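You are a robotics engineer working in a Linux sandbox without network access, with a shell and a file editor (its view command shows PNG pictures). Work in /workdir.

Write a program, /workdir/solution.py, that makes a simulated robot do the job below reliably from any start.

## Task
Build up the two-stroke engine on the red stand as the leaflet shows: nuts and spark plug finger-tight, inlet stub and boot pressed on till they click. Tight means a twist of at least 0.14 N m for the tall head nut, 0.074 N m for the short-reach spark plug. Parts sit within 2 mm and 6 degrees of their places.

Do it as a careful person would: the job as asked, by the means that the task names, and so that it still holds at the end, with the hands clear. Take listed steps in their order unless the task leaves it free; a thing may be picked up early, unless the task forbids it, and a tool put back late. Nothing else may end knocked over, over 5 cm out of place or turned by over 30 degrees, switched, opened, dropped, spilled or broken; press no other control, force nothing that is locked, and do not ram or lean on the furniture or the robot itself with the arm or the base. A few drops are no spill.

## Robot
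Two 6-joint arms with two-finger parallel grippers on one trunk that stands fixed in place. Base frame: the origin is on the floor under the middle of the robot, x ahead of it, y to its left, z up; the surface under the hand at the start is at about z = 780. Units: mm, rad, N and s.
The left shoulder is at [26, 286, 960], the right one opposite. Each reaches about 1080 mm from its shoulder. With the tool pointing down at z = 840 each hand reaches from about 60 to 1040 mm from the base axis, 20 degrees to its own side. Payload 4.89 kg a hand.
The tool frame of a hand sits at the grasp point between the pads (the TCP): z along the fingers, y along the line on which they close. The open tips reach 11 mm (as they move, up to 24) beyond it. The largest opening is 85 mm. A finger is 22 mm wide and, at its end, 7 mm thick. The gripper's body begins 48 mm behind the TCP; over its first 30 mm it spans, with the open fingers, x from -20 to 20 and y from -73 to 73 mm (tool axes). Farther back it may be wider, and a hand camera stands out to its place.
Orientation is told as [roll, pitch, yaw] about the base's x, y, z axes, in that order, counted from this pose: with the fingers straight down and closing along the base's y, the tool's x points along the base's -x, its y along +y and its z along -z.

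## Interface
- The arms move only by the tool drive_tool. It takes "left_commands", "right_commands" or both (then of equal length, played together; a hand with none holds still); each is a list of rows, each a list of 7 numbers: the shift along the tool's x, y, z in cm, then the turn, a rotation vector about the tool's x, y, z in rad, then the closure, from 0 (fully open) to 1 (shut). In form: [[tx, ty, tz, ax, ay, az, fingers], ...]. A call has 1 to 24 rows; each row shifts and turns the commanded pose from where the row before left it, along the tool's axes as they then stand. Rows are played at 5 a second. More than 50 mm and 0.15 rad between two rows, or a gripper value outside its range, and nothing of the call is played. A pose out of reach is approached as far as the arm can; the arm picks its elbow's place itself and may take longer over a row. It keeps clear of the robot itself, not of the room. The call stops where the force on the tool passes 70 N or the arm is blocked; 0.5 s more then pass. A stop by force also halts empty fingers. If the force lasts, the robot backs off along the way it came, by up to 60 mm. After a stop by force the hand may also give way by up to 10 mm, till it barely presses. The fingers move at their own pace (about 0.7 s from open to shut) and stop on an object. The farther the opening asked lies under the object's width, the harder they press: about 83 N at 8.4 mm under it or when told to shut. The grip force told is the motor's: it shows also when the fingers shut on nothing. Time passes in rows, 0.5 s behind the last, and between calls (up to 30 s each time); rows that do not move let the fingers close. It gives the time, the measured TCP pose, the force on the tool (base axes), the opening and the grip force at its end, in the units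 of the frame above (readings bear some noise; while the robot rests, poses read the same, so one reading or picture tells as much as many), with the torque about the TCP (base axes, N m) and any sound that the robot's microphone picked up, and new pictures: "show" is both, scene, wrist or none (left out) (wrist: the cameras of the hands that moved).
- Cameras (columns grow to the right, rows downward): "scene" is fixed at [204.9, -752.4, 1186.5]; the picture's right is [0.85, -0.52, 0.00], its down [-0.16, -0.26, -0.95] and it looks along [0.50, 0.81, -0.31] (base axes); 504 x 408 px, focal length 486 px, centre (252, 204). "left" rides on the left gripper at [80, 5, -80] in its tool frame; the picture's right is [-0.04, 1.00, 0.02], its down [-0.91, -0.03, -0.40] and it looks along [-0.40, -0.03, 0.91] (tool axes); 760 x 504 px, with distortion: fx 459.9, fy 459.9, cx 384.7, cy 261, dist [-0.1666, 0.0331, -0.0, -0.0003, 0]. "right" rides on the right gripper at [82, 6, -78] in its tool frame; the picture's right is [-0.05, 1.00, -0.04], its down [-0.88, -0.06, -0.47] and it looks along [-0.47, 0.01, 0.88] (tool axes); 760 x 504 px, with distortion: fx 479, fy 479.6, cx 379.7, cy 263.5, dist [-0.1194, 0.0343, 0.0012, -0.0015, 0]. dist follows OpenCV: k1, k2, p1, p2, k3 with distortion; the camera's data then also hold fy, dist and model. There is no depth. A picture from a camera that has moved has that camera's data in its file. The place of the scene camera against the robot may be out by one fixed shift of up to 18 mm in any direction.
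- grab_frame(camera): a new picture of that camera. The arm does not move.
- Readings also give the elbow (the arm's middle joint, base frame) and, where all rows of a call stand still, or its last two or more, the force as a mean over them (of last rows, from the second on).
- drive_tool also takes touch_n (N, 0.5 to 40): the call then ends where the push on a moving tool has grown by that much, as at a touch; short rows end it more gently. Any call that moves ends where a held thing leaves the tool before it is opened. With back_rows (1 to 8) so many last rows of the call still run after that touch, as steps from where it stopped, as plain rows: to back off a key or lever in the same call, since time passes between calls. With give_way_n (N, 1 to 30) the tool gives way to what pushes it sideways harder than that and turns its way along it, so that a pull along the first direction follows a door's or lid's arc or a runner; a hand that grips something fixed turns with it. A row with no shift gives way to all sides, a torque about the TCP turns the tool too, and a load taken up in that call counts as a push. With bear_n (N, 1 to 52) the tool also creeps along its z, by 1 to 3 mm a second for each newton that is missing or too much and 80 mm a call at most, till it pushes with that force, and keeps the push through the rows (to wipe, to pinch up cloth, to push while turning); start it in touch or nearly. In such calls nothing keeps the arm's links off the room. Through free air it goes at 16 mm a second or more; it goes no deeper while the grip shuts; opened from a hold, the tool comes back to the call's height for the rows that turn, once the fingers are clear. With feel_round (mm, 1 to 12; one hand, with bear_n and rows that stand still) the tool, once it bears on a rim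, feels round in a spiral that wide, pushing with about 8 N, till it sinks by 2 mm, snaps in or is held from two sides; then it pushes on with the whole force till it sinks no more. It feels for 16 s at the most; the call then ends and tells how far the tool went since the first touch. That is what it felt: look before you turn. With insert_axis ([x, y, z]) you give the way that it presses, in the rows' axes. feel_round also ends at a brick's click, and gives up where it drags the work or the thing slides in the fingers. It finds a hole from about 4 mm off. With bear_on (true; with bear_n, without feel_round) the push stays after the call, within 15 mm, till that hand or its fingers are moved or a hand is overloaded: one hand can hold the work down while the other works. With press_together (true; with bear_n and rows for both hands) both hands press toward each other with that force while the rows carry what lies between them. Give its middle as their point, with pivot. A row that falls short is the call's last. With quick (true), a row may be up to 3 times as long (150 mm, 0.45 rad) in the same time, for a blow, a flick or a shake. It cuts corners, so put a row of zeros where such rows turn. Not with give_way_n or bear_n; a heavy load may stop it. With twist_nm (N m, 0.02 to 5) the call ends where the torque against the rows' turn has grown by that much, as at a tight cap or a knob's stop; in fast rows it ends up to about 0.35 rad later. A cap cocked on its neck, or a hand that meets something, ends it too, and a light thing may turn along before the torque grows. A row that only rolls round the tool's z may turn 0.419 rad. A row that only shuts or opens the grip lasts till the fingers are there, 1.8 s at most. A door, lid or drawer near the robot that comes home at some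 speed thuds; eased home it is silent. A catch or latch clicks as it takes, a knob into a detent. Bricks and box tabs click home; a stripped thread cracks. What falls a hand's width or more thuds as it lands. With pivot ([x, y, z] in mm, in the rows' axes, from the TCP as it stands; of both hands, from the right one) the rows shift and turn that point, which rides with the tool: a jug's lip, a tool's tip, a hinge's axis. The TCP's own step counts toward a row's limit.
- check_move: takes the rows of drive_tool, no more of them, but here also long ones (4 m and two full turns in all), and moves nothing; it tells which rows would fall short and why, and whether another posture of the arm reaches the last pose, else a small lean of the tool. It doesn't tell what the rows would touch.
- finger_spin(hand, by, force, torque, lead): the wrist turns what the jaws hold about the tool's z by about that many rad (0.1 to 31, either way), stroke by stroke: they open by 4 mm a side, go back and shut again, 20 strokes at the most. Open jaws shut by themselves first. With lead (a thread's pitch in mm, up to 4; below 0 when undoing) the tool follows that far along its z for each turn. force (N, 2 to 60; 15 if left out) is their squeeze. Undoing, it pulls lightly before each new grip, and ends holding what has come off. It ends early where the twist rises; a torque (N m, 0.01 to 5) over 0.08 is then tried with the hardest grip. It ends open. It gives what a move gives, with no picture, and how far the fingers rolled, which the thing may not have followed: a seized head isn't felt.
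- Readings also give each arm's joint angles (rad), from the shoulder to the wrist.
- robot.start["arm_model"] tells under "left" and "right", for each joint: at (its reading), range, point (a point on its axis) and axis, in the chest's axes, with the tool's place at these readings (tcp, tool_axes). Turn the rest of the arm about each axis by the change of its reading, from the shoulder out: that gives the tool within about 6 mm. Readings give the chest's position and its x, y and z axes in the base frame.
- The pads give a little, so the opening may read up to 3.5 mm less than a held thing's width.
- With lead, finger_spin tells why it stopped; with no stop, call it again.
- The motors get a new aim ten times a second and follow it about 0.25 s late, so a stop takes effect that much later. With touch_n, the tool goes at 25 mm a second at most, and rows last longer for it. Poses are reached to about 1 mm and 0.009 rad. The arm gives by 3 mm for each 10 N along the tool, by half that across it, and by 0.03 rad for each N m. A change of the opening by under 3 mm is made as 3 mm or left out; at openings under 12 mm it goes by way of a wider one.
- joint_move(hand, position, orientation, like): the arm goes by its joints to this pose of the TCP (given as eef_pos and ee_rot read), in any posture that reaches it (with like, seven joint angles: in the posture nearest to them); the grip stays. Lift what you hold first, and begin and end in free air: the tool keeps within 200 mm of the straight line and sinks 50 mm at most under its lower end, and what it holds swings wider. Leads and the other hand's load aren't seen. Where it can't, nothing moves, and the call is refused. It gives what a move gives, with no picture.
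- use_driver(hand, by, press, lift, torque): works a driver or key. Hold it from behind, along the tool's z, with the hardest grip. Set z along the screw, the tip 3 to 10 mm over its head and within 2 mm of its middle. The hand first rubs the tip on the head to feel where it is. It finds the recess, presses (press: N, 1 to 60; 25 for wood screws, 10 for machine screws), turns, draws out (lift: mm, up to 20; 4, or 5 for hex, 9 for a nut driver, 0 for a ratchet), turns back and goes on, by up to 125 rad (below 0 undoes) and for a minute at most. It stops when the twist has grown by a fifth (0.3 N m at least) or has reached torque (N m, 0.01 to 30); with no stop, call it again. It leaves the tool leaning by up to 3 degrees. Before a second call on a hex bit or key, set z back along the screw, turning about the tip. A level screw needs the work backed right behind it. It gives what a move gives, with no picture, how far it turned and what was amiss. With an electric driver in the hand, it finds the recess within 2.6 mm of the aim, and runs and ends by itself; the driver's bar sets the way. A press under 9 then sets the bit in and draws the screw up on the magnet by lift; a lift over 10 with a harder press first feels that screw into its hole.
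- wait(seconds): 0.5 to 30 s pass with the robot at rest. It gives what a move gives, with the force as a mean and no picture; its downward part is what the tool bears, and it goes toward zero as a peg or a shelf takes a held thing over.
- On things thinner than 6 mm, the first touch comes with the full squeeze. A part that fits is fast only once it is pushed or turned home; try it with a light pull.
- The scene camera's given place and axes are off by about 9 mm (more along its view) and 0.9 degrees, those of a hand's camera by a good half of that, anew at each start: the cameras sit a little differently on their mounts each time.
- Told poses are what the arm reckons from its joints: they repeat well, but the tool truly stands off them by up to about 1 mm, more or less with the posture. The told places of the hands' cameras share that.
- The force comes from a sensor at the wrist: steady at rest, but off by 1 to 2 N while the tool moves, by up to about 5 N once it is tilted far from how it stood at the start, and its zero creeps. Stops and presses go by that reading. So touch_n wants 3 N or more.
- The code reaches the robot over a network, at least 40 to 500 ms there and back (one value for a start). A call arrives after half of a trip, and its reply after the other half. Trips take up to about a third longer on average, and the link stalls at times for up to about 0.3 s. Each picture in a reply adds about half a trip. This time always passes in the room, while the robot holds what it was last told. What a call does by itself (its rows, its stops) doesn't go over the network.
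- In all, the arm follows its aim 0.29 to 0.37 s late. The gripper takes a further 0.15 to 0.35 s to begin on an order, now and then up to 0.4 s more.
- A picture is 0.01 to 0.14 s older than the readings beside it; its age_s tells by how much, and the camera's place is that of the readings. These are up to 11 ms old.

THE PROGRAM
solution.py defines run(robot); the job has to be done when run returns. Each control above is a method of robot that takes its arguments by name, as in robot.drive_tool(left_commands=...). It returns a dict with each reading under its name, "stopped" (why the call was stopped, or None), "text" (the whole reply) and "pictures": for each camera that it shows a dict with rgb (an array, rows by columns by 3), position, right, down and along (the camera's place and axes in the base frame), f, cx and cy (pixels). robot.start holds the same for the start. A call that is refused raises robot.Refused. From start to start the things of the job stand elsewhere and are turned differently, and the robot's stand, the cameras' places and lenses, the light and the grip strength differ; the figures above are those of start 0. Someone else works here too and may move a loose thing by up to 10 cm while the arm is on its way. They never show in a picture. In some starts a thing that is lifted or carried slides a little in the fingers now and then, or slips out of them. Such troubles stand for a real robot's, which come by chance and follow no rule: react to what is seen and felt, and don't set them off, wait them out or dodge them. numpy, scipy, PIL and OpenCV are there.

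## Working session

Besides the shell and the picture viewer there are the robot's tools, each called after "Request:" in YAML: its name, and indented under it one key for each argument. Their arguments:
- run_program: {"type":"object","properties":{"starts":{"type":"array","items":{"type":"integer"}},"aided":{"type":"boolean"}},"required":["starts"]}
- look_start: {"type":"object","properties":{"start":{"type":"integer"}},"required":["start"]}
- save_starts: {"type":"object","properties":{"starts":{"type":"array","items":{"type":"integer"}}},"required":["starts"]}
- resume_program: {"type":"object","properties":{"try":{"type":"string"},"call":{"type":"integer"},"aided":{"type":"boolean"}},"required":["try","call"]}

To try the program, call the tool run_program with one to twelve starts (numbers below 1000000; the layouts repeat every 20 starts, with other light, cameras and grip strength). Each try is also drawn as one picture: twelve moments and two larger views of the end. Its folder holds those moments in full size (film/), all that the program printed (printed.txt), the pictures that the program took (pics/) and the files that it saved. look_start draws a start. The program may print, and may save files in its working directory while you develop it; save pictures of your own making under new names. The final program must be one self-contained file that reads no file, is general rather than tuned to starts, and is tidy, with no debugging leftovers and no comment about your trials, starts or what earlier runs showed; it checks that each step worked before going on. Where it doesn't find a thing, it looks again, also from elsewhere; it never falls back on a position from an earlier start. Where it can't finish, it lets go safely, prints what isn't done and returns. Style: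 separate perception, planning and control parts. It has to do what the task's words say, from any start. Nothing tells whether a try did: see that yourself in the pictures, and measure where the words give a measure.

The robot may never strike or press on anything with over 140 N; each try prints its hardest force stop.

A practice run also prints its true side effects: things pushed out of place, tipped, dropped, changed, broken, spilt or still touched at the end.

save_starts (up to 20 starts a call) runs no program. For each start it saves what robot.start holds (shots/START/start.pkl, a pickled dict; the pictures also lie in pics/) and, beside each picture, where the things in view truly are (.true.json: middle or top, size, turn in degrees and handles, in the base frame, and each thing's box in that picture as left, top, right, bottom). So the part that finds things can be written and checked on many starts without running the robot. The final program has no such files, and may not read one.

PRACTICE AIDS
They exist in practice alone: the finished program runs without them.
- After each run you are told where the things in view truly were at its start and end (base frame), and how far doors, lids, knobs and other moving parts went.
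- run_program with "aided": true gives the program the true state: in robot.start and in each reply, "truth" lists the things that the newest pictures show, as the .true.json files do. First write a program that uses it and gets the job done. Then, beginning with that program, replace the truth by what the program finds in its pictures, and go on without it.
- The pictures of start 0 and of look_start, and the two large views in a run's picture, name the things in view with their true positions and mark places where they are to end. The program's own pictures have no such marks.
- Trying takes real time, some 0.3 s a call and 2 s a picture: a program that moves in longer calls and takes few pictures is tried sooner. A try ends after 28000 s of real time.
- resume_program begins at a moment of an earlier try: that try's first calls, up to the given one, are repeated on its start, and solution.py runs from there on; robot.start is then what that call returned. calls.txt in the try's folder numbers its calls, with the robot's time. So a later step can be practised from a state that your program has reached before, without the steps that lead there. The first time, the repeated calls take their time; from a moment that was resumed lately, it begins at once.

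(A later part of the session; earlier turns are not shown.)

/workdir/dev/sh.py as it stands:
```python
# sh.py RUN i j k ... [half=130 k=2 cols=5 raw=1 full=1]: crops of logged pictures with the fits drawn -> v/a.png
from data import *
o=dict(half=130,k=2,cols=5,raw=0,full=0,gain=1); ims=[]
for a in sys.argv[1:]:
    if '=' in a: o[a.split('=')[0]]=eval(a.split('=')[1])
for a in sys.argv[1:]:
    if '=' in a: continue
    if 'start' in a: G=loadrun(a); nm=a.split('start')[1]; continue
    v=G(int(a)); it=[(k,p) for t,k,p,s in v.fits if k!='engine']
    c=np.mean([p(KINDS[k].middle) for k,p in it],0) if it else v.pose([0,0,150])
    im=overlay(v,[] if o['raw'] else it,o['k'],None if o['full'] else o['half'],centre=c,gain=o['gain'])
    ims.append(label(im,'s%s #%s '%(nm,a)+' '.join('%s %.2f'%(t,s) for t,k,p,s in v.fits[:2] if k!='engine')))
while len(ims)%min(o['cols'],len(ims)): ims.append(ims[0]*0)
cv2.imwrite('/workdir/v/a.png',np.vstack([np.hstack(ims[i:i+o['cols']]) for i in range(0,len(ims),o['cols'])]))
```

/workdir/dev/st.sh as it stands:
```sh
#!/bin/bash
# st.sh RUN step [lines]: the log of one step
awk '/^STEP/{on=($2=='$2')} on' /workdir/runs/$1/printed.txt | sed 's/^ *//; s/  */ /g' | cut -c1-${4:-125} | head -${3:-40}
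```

View /workdir/v/a.png

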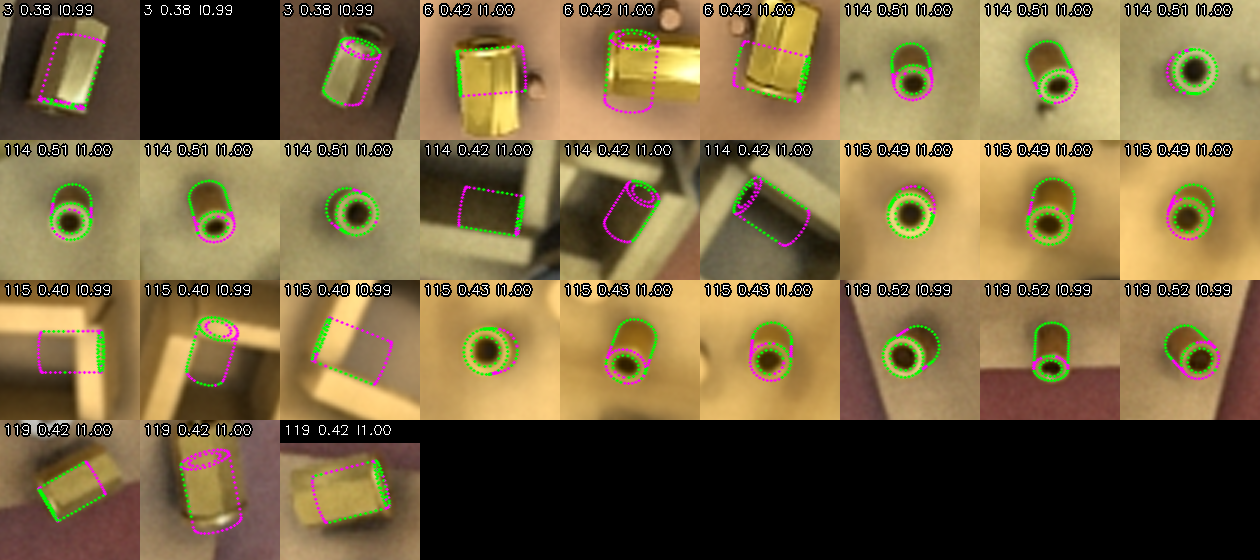

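```bash
cd /workdir; dev/st.sh 026_start107 15 22 170| grep -v -E "follow|seat #"; dev/st.sh 026_start114 14 8 | grep -v -E "follow|seat #"; dev/st.sh 026_start114 15 8| grep -v -E "follow|seat #"; dev/st.sh 026_start119 1 50 100| grep -v -E "follow|seat #"; grep -h -A6 "^STEP 1 " runs/026_start1??/printed.txt | grep -E "hand #" | awk '{printf "%s ", $NF}'
```

```text
STEP 15 nut t 1339 call 635 real 3891
plan DETOUR nut [ 730. -270. 800.] 5.0/2.3 a1.57 h10 p1 s7 E open 8.0 fall 0.0
again #109 0.68 [-3.54 1.28 -0.02] 30 deg
1353 to4 d[ 0.2 0.1 -12.4] F[-0.1 0.7 -0.5] Tz0.00 w28.1/0 
hand #110 0.69 [-0.48 0.27 -0.01] [ 0.1 58.1 -0. ] w19.5/61
1365 d[-40.8 -59. 122. ] F[-4.5 -2. -7.1] Tz0.45 w19.5/60 the arm was blocked (forearm on something outside); the commanded pose 
stopped in row 3 (right hand): the arm was blocked (forearm on something outside); the commanded pose is now the measured one
1373 to4 d[ -0.1 0. -25.2] F[-2.6 -2.4 -3.2] Tz0.23 w19.5/61 STOP 
plan seat [ 727. -268. 807.] 4.8/3.2 a1.25 h10 p1.5 s0 open 8.0 fall 0.0
again #113 0.53 [ 2.15 0.89 -0. ] 1 deg
1395 to4 d[ 0.5 0.3 -16.6] F[-0.1 1.1 0.2] Tz0.05 w22.1/0 
1396 to4 d[-0.4 -0.3 -0.1] F[1. 2.1 1.8] Tz0.02 w22.1/0 
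the fingers missed the nut
search nu60
plan DETOUR nut [ 730. -267. 800.] 5.0/2.4 a1.57 h10 p1.5 s-8 open 8.0 fall 0.0
again #120 0.76 [-0.4 0.05 -0.02] 1 deg
1445 to4 d[ 0.1 0. -13. ] F[-0.4 0.5 0.6] Tz0.00 w22.1/0 
hand #121 0.72 [-0.09 0.18 -0. ] [-0.4 0. -0. ] w13.5/38
STEP 14 nut t 1180 call 523 real 3119
plan DETOUR nut [ 343. -389. 798.] 5.3/2.1 a2.30 h7 p1 s0 open 8.0 fall 0.2
again #102 0.79 [ 0.1 -0.41 -0. ] 1 deg
1200 to4 d[ 0.9 -0.1 -18.9] F[-1.9 2.6 1.7] Tz-0.20 w21.1/0 
hand #103 0.67 [-0.19 0.25 -0.22] [-12.8 0.1 11.4] w12.9/43
the hand does not get to its place
1223 to4 d[ 0.7 0.1 -31.5] F[-1.4 2.2 2.9] Tz-0.10 w12.9/42 STOP 
STEP 15 nut t 1467 call 652 real 4264
search nu46
plan seat [ 440. -276. 803.] 0.7/0.7 a1.07 h10 p1.5 s0 open 8.0 fall 0.0
again #117 0.48 [ 0.21 -0.61 -0.02] 1 deg
1499 to4 d[ -0.2 0.1 -14.9] F[-1.8 2.4 1.7] Tz-0.16 w22.1/0 STOP 
hand #118 0.55 [0.23 0.02 0.14] [-0.6 0. -0.3] w13.3/43
hand #119 0.48 [-8.93 0. -5.27] [-49.8 -8.5 -32.7] w13.3/43
STEP 1 inlet stub t 233 call 85 real 469
plan seat [ 671. -316. 809.] 0.1/0.0 a0.00 h17 p5 s0 open 8.0 fall 0.0
again #31 0.63 [-0.01 0.37 0. ] 0 deg
243 to4 d[ 0.3 -0.1 -21.7] F[-0.1 0.3 0.6] Tz0.01 w38.1/0 
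the fingers missed the inlet stub
248 d[-0.1 -0.2 19.6] F[-0.1 0. 0. ] Tz-0.01 w28.5/5 the held thing left the tool; the commanded pos
search in75
plan seat [ 672. -317. 809.] 0.5/0.5 a0.00 h24 p5 s0 open 8.0 fall 0.0
again #38 0.64 [0.13 0.31 0. ] 0 deg
283 to4 d[ -1.1 -0.4 -15.6] F[ 0.9 -0.3 0.3] Tz0.01 w37.5/0 
285 d[-0.5 0.1 11.5] F[ 0.7 -0.6 -0.5] Tz-0.02 w26.1/13 the held thing left the tool; the commanded 
the inlet stub slipped out
search in77
plan seat [ 673. -319. 808.] 0.6/0.5 a0.00 h17 p5 s-6 open 8.0 fall 0.0
again #45 0.63 [0.22 0.21 0. ] 0 deg
320 to4 d[ 0.4 -1.1 -22.4] F[-0.3 -0.1 0.8] Tz0.00 w37.5/0 
322 d[-0.2 0. -0.4] F[ 0.2 -0.3 0.5] Tz0.03 w26.1/25 the held thing left the tool; the commanded pos
324 d[ 0.4 -0.1 25.7] F[ 0.2 -0.1 -0.6] Tz0.00 w24.3/19 the held thing left the tool; the commanded 
the inlet stub slipped out
search in75
plan seat [ 673. -320. 809.] 0.6/0.5 a0.00 h17 p5 s6 open 8.0 fall 0.0
again #52 0.62 [-0.13 0.28 0. ] 0 deg
361 to4 d[ 0. -0.7 -22.9] F[ 0.3 -0.4 0.5] Tz0.00 w38.1/0 
hand #53 0.42 [-0.03 0.1 -0. ] [ 0. 0. -0.] w25.2/15
hand #54 0.53 [0.22 0.27 0. ] [0. 0. 0.1] w30.0/46
381 to4.5 d[ 0.2 0.1 -9.1] F[ 0.7 -0.2 0.2] Tz0.00 w30.0/46 
382 to4.5 d[-0.1 -0.1 -2.9] F[0.7 0.1 0.9] Tz0.01 w30.0/46 STOP 
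lower aim [-0.49 -0.15] left 0.2 meets 9.5 fall 0.0
396 to5 d[-0.3 -1. -8. ] F[ 0.3 -0.2 0.2] Tz0.00 w20.1/0 STOP 
398 be20 d[ 1.2 -1.5 -7.1] F[ 3.3 -8.1 14.1] Tz0.03 w19.5/0 
400 be38 d[ 0.5 -0.6 -1.7] F[ -1.5 -11.5 38.1] Tz0.07 w20.4/3 heard: snap
inlet stub: on
w24.8/9 w29.2/35 w26.0/10 w29.9/40 w28.4/52 w28.4/51 w25.8/11 w29.6/38 w26.0/13 w29.6/40 w25.5/11 w31.5/53 w27.5/7 w30.8/17 w25.2/3 w31.2/36 
```

```bash
cd /workdir; dev/st.sh 026_start116 2 6 100| grep -v -E "follow|seat #"; dev/st.sh 026_start116 3 60 100| grep -v -E "follow|seat #"; dev/st.sh 026_start117 15 26 100| grep -v -E "follow"; dev/st.sh 026_start113 15 14 100| grep -v -E "follow|seat #"
```

```text
STEP 2 dowel t 279 call 115 real 522
plan seat [ 689. -125. 800.] 0.4/0.0 a0.50 h10.5 p2.5 s4 open 8.0 fall 0.0
again #36 0.77 [0.1 0.19 0. ] 0 deg
289 to4 d[ 0. -0.1 -7.6] F[-0.6 0.6 1.3] Tz-0.07 w18.4/0 STOP 
290 to4 d[-0.1 0.4 -0.1] F[-0.9 0.7 1.5] Tz-0.08 w18.4/0 STOP 
the fingers don't get down to the dowel
STEP 3 dowel t 348 call 151 real 611
plan DETOUR dowel [ 763. -192. 800.] 4.6/1.9 a0.00 h9 p3 s7 open 8.0 fall 0.0
again #44 0.24 [-1.18 1.21 0. ] 0 deg
the dowel is gone from its place
search do69
plan DETOUR dowel [ 763. -192. 800.] 4.6/1.9 a0.00 h9 p3 s7 open 8.0 fall 0.0
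again #49 0.28 [1.06 1.44 0. ] 0 deg
the dowel is gone from its place
search do36
search do66
plan seat [709. -38. 907.] 7.2/1.3 a1.25 h9 p1.5 s0 open 8.0 fall 32.4
again #58 0.06 [-11.43 -6.05 0. ] 4 deg
the dowel is gone from its place
search do40
search do56
plan seat [710. -38. 907.] 7.2/1.3 a1.25 h9 p1.5 s0 open 8.0 fall 32.4
again #67 0.08 [-12.78 -1.91 0. ] 12 deg
the dowel is gone from its place
search do32
search do35
search do33
search do34
search do79
plan DETOUR dowel [ 763. -191. 800.] 4.6/1.9 a0.00 h9 p3 s-7 open 8.0 fall 0.0
again #88 0.83 [0.02 0.09 0. ] 0 deg
599 to4 d[ -0.3 -1.1 -23.9] F[ 0.2 -0.4 0.6] Tz-0.02 w18.4/0 
hand #89 0.79 [-0.36 0.13 -0. ] [ 0. -0. -0.3] w9.9/45
609 to4 d[ -0.1 0.3 -32.1] F[0.2 0.1 1.5] Tz0.00 w9.9/46 STOP 
plan seat [ 754. -409. 791.] 0.5/0.0 a0.50 h10.5 p2.5 s4 open 8.0 fall 0.0
again #90 0.75 [ 0. -0.64 0. ] 0 deg
620 to4 d[ -1.2 1.1 -12.1] F[0.2 0.9 0.4] Tz-0.06 w16.8/0 
hand #91 0.69 [-0.48 -0.04 0.26] [-0. 0. -0.] w9.9/49
hand #92 0.71 [ 0.53 0.11 -0.28] [ 0. -0. 0.] w9.9/48
637 to4.5 d[-0.2 -0.2 -9.1] F[-0.9 -0.6 -0.1] Tz-0.08 w9.9/49 
640 to4.5 d[ 0.4 0.5 -64.4] F[-0.5 -0.9 -0.6] Tz-0.06 w9.9/49 STOP 
642 be8 d[ -0.2 0. -16.4] F[-4. -3.1 0.6] Tz-0.06 w9.9/49 
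644 to4.5 d[ 0.5 0.2 -13.7] F[-0.7 -1. -4.5] Tz-0.09 w9.9/49 STOP 
646 be8 d[-0.4 -0.2 -1.1] F[-5.6 -4.2 7. ] Tz-0.03 w9.9/49 
647 to4.5 d[-0.1 0.1 -0.5] F[-0.4 -1.1 -1.9] Tz-0.08 w9.9/49 STOP 
648 be18 d[ 0.2 -0.3 -0.3] F[-7.5 -4.3 18. ] Tz-0.04 w9.9/50 
lower aim [-0.1 0.44] left 2.0 meets 105.1 fall 0.0
672 to5 d[ 0.3 0.3 -94.9] F[-2.5 -0.9 -0.4] Tz-0.10 w8.1/0 STOP 
675 be18 d[-0.1 -0.7 -3.3] F[-5. -1.3 16.7] Tz-0.12 w9.9/26 
676 d[ 1.3 1.8 85. ] F[-1.2 -0.7 -0.7] Tz-0.13 w8.1/0 the held thing left the tool; the commanded po
dowel: on
STEP 15 nut t 1156 call 620 real 3614
plan seat [ 678. -430. 789.] 0.9/0.9 a1.07 h10 p1.5 s0 open 8.0 fall 0.0
again #110 0.58 [ 2.34 -1.96 -0.01] 30 deg
1166 to4 d[ 1.2 -1. -16.8] F[-2.1 -0.9 0.5] Tz0.07 w22.8/0 
hand #111 0.62 [0.06 0.21 0.04] [2.4 0. 1.3] w14.0/29
hand #112 0.44 [-6.96 -0.04 -4.24] [ 0.4 -10.9 -0.9] w14.0/29
1181 to4.5 d[0.1 0. 0. ] F[ 1. 3.6 -1.7] Tz0.08 w14.0/29 STOP 
1183 be8 d[-0.1 0. -0.1] F[3.8 5.5 8.1] Tz0.03 w14.0/29 
1188 be8,fe3.5 d[0.1 0.2 0.2] F[ 1.3 0.6 -1.7] Tz0.00 w14.0/29 it sank and bears again, or is held f
lower aim [-0.35 0.34] left 9.0 meets 4.7 fall 0.0
1190 d[ 0.7 0.3 24.9] F[ 1.7 1.5 -2. ] Tz-0.02 w5.2/0 the held thing left the tool; the commanded po
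stopped in row 4 (right hand): the held thing left the tool; the commanded pose is now the measured 
seat #114 0.66 [-0.57 0.03 6.32] y20.0 t0.0
1207 to6 d[ 0.7 0.3 -16.5] F[0.8 0. 0.4] Tz0.02 w20.8/0 
1215 tw0.12 d[ 0. 0.7 -0.9] F[1.7 3. 0. ] Tz0.05 w12.5/19 
1226 tw0.12 d[-0.1 0.6 -0.8] F[3.3 2.8 0.1] Tz0.05 w12.5/18 
1241 tw0.12 d[ 0.1 -0.3 -0.8] F[ 1.6 0. -0.1] Tz0.02 w12.5/19 
1254 tw0.12 d[ 0. -0.3 -1. ] F[1.6 3.9 1.5] Tz0.05 w12.5/18 
1268 tw0.12 d[-0.4 0.8 -1.1] F[-0.4 2.2 0.7] Tz0.03 w12.5/19 
1281 tw0.12 d[-0.4 -0.1 -0.9] F[-0.1 0.5 0.6] Tz0.01 w12.5/18 
1291 tw0.12 d[-0.2 0.6 -0.8] F[0.6 0.9 0.1] Tz0.04 w12.5/19 
1304 tw0.12 d[-0.8 0.2 -0.6] F[3.3 0.2 0.3] Tz-0.09 w12.5/19 STOP 
tighten True 0.332 
STEP 15 nut t 1432 call 673 real 4562
plan DETOUR nut [497. -40. 779.] 5.5/2.7 a1.57 h10 p-2.5 s0 E open 8.0 fall 0.0
again #105 0.71 [-0.28 -0.4 -0. ] 1 deg
1444 to4 d[-0.3 -0.2 -7.2] F[-0.7 -0.3 1. ] Tz0.01 w27.4/0 
hand #106 0.69 [-0.31 0.05 -0. ] [-0.2 60.1 -0.1] w18.4/41
1458 to4 d[ 0.8 -0.4 -7.7] F[-1.2 -2.5 1.9] Tz0.21 w18.4/41 STOP 
plan seat [ 511. -331. 802.] 0.5/0.5 a1.07 h10 p1.5 s0 open 8.0 fall 0.0
again #107 0.35 [-10.8 -11.75 0. ] 35 deg
the nut has moved
plan seat [ 501. -343. 802.] 0.5/0.5 a1.07 h10 p1.5 s0 open 8.0 fall 0.0
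again #108 0.43 [-2.61 4.82 0.01] 178 deg
the nut has moved
plan seat [ 498. -338. 802.] 0.7/0.7 a1.07 h10 p1.5 s0 open 8.0 fall 0.0
again #109 0.42 [1.35 0.75 0.01] 1 deg
```

```bash
cd /workdir/dev; python3 sh.py 026_start114 118 119 026_start117 111 112 026_start116 44 half=125 k=1.5
```

```text
(no output)
```

View /workdir/v/a.png

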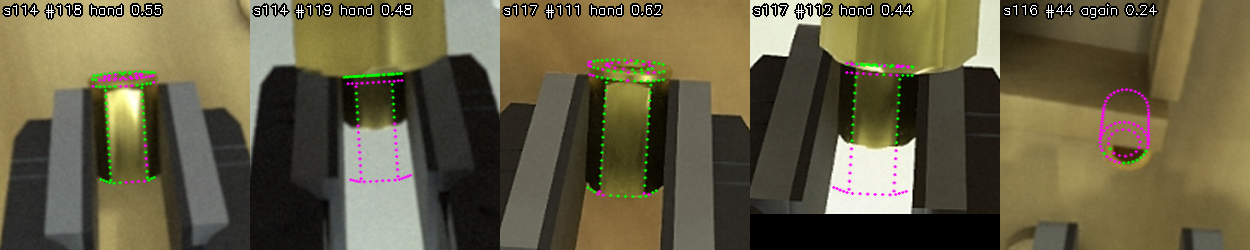

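```bash
cd /workdir && ls -la . src dev && wc -l src/*.py && cat mk.sh
```

```text
.:
total 176
drwxr-xr-x 10 agent agent   4096 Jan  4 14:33 .
drwxr-xr-x 22 root  root    4096 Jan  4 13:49 ..
drwxr-xr-x  2 agent agent   4096 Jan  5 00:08 __pycache__
drwxr-xr-x  3 agent agent   4096 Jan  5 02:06 dev
-rwxr-xr-x  1 agent agent    253 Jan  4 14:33 mk.sh
-rw-r--r--  1 agent agent    488 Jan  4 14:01 mont.py
drwxr-xr-x  2 agent agent   4096 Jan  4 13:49 pics
drwxr-xr-x 70 agent agent   4096 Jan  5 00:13 runs
drwxr-xr-x 32 agent agent   4096 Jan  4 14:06 shots
-rw-r--r--  1 agent agent 109753 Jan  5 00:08 solution.py
drwxr-xr-x  2 agent agent   4096 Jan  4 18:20 src
drwxr-xr-x  3 agent agent   4096 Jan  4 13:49 start0
-rw-r--r--  1 agent agent    795 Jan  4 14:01 tab.py
-rw-r--r--  1 agent agent    565 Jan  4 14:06 tab2.py
drwxr-xr-x  2 agent agent   4096 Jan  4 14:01 v

dev:
total 188
drwxr-xr-x  3 agent agent 4096 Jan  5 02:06 .
drwxr-xr-x 10 agent agent 4096 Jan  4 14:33 ..
-rwxr-xr-x  1 agent agent  205 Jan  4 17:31 all.sh
-rw-r--r--  1 agent agent  472 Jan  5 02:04 at.py
-rw-r--r--  1 agent agent 2159 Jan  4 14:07 base.py
drwxr-xr-x  2 agent agent 4096 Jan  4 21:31 cal
-rw-r--r--  1 agent agent  613 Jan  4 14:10 cam.py
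-rw-r--r--  1 agent agent 4086 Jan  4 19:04 data.py
-rw-r--r--  1 agent agent 6197 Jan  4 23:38 dbg.py
-rw-r--r--  1 agent agent  925 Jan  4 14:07 e1.py
-rw-r--r--  1 agent agent 1434 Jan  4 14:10 e2.py
-rw-r--r--  1 agent agent 1780 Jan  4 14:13 e3.py
-rw-r--r--  1 agent agent  467 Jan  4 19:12 ed.py
-rwxr-xr-x  1 agent agent  336 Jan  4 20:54 odd.sh
-rw-r--r--  1 agent agent  922 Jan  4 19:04 sh.py
-rwxr-xr-x  1 agent agent  183 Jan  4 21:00 st.sh
-rw-r--r--  1 agent agent  860 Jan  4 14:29 t1.py
-rw-r--r--  1 agent agent  845 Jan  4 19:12 t10.py
-rw-r--r--  1 agent agent  500 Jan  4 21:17 t11.py
-rw-r--r--  1 agent agent 1107 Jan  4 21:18 t12.py
-rw-r--r--  1 agent agent  667 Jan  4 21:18 t13.py
-rw-r--r--  1 agent agent 1169 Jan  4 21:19 t14.py
-rw-r--r--  1 agent agent  879 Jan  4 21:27 t15.py
-rw-r--r--  1 agent agent 1753 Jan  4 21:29 t16.py
-rw-r--r--  1 agent agent  650 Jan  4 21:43 t17.py
-rw-r--r--  1 agent agent  885 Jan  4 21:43 t18.py
-rw-r--r--  1 agent agent 2290 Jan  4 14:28 t2.py
-rw-r--r--  1 agent agent 1313 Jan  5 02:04 t20.py
-rw-r--r--  1 agent agent  528 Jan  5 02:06 t21.py
-rw-r--r--  1 agent agent  486 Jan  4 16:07 t3.py
-rw-r--r--  1 agent agent  914 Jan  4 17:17 t4.py
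-rw-r--r--  1 agent agent 1731 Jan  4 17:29 t5.py
-rw-r--r--  1 agent agent 1411 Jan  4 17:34 t6.py
-rw-r--r--  1 agent agent 2452 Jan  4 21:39 t7.py
-rw-r--r--  1 agent agent 1244 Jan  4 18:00 t8.py
-rw-r--r--  1 agent agent  868 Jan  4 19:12 t9.py
-rw-r--r--  1 agent agent  857 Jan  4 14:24 t_cal.py
-rw-r--r--  1 agent agent 1147 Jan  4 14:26 t_fing.py
-rwxr-xr-x  1 agent agent  159 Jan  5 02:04 two.sh
-rw-r--r--  1 agent agent  765 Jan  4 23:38 who.py
-rw-r--r--  1 agent agent  977 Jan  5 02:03 why.py
-rw-r--r--  1 agent agent 4448 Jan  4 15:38 x0.py
-rw-r--r--  1 agent agent 1674 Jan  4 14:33 x1.py
-rw-r--r--  1 agent agent   11 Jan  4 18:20 x2.py
-rw-r--r--  1 agent agent 3366 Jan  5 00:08 x3.py

src:
total 128
drwxr-xr-x  2 agent agent  4096 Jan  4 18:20 .
drwxr-xr-x 10 agent agent  4096 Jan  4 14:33 ..
-rw-r--r--  1 agent agent  2983 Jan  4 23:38 a_geometry.py
-rw-r--r--  1 agent agent  7355 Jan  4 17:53 b_camera.py
-rw-r--r--  1 agent agent 14363 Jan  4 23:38 c_shapes.py
-rw-r--r--  1 agent agent  5203 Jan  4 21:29 d_fit.py
-rw-r--r--  1 agent agent 10575 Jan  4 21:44 e_search.py
-rw-r--r--  1 agent agent  7668 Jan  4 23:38 e_world.py
-rw-r--r--  1 agent agent  3251 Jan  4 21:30 f_plan.py
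-rw-r--r--  1 agent agent  4189 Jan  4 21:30 f_room.py
-rw-r--r--  1 agent agent 14137 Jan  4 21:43 f_steps.py
-rw-r--r--  1 agent agent  5668 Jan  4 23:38 g_arm.py
-rw-r--r--  1 agent agent  8480 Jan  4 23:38 h_looks.py
-rw-r--r--  1 agent agent 12144 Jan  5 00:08 i_hands.py
-rw-r--r--  1 agent agent  3409 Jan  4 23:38 j_job.py
  113 src/a_geometry.py
  154 src/b_camera.py
  301 src/c_shapes.py
  100 src/d_fit.py
  194 src/e_search.py
  140 src/e_world.py
   61 src/f_plan.py
   77 src/f_room.py
  273 src/f_steps.py
  132 src/g_arm.py
  168 src/h_looks.py
  245 src/i_hands.py
   79 src/j_job.py
 2037 total
#!/bin/bash
# mk.sh            -> the final program;  mk.sh dev/x.py ... -> library + helpers + experiment
cd /workdir
if [ $# = 0 ]; then cat src/*.py > solution.py; else cat src/*.py dev/dbg.py "$@" > solution.py; fi
python3 -m py_compile solution.py
```

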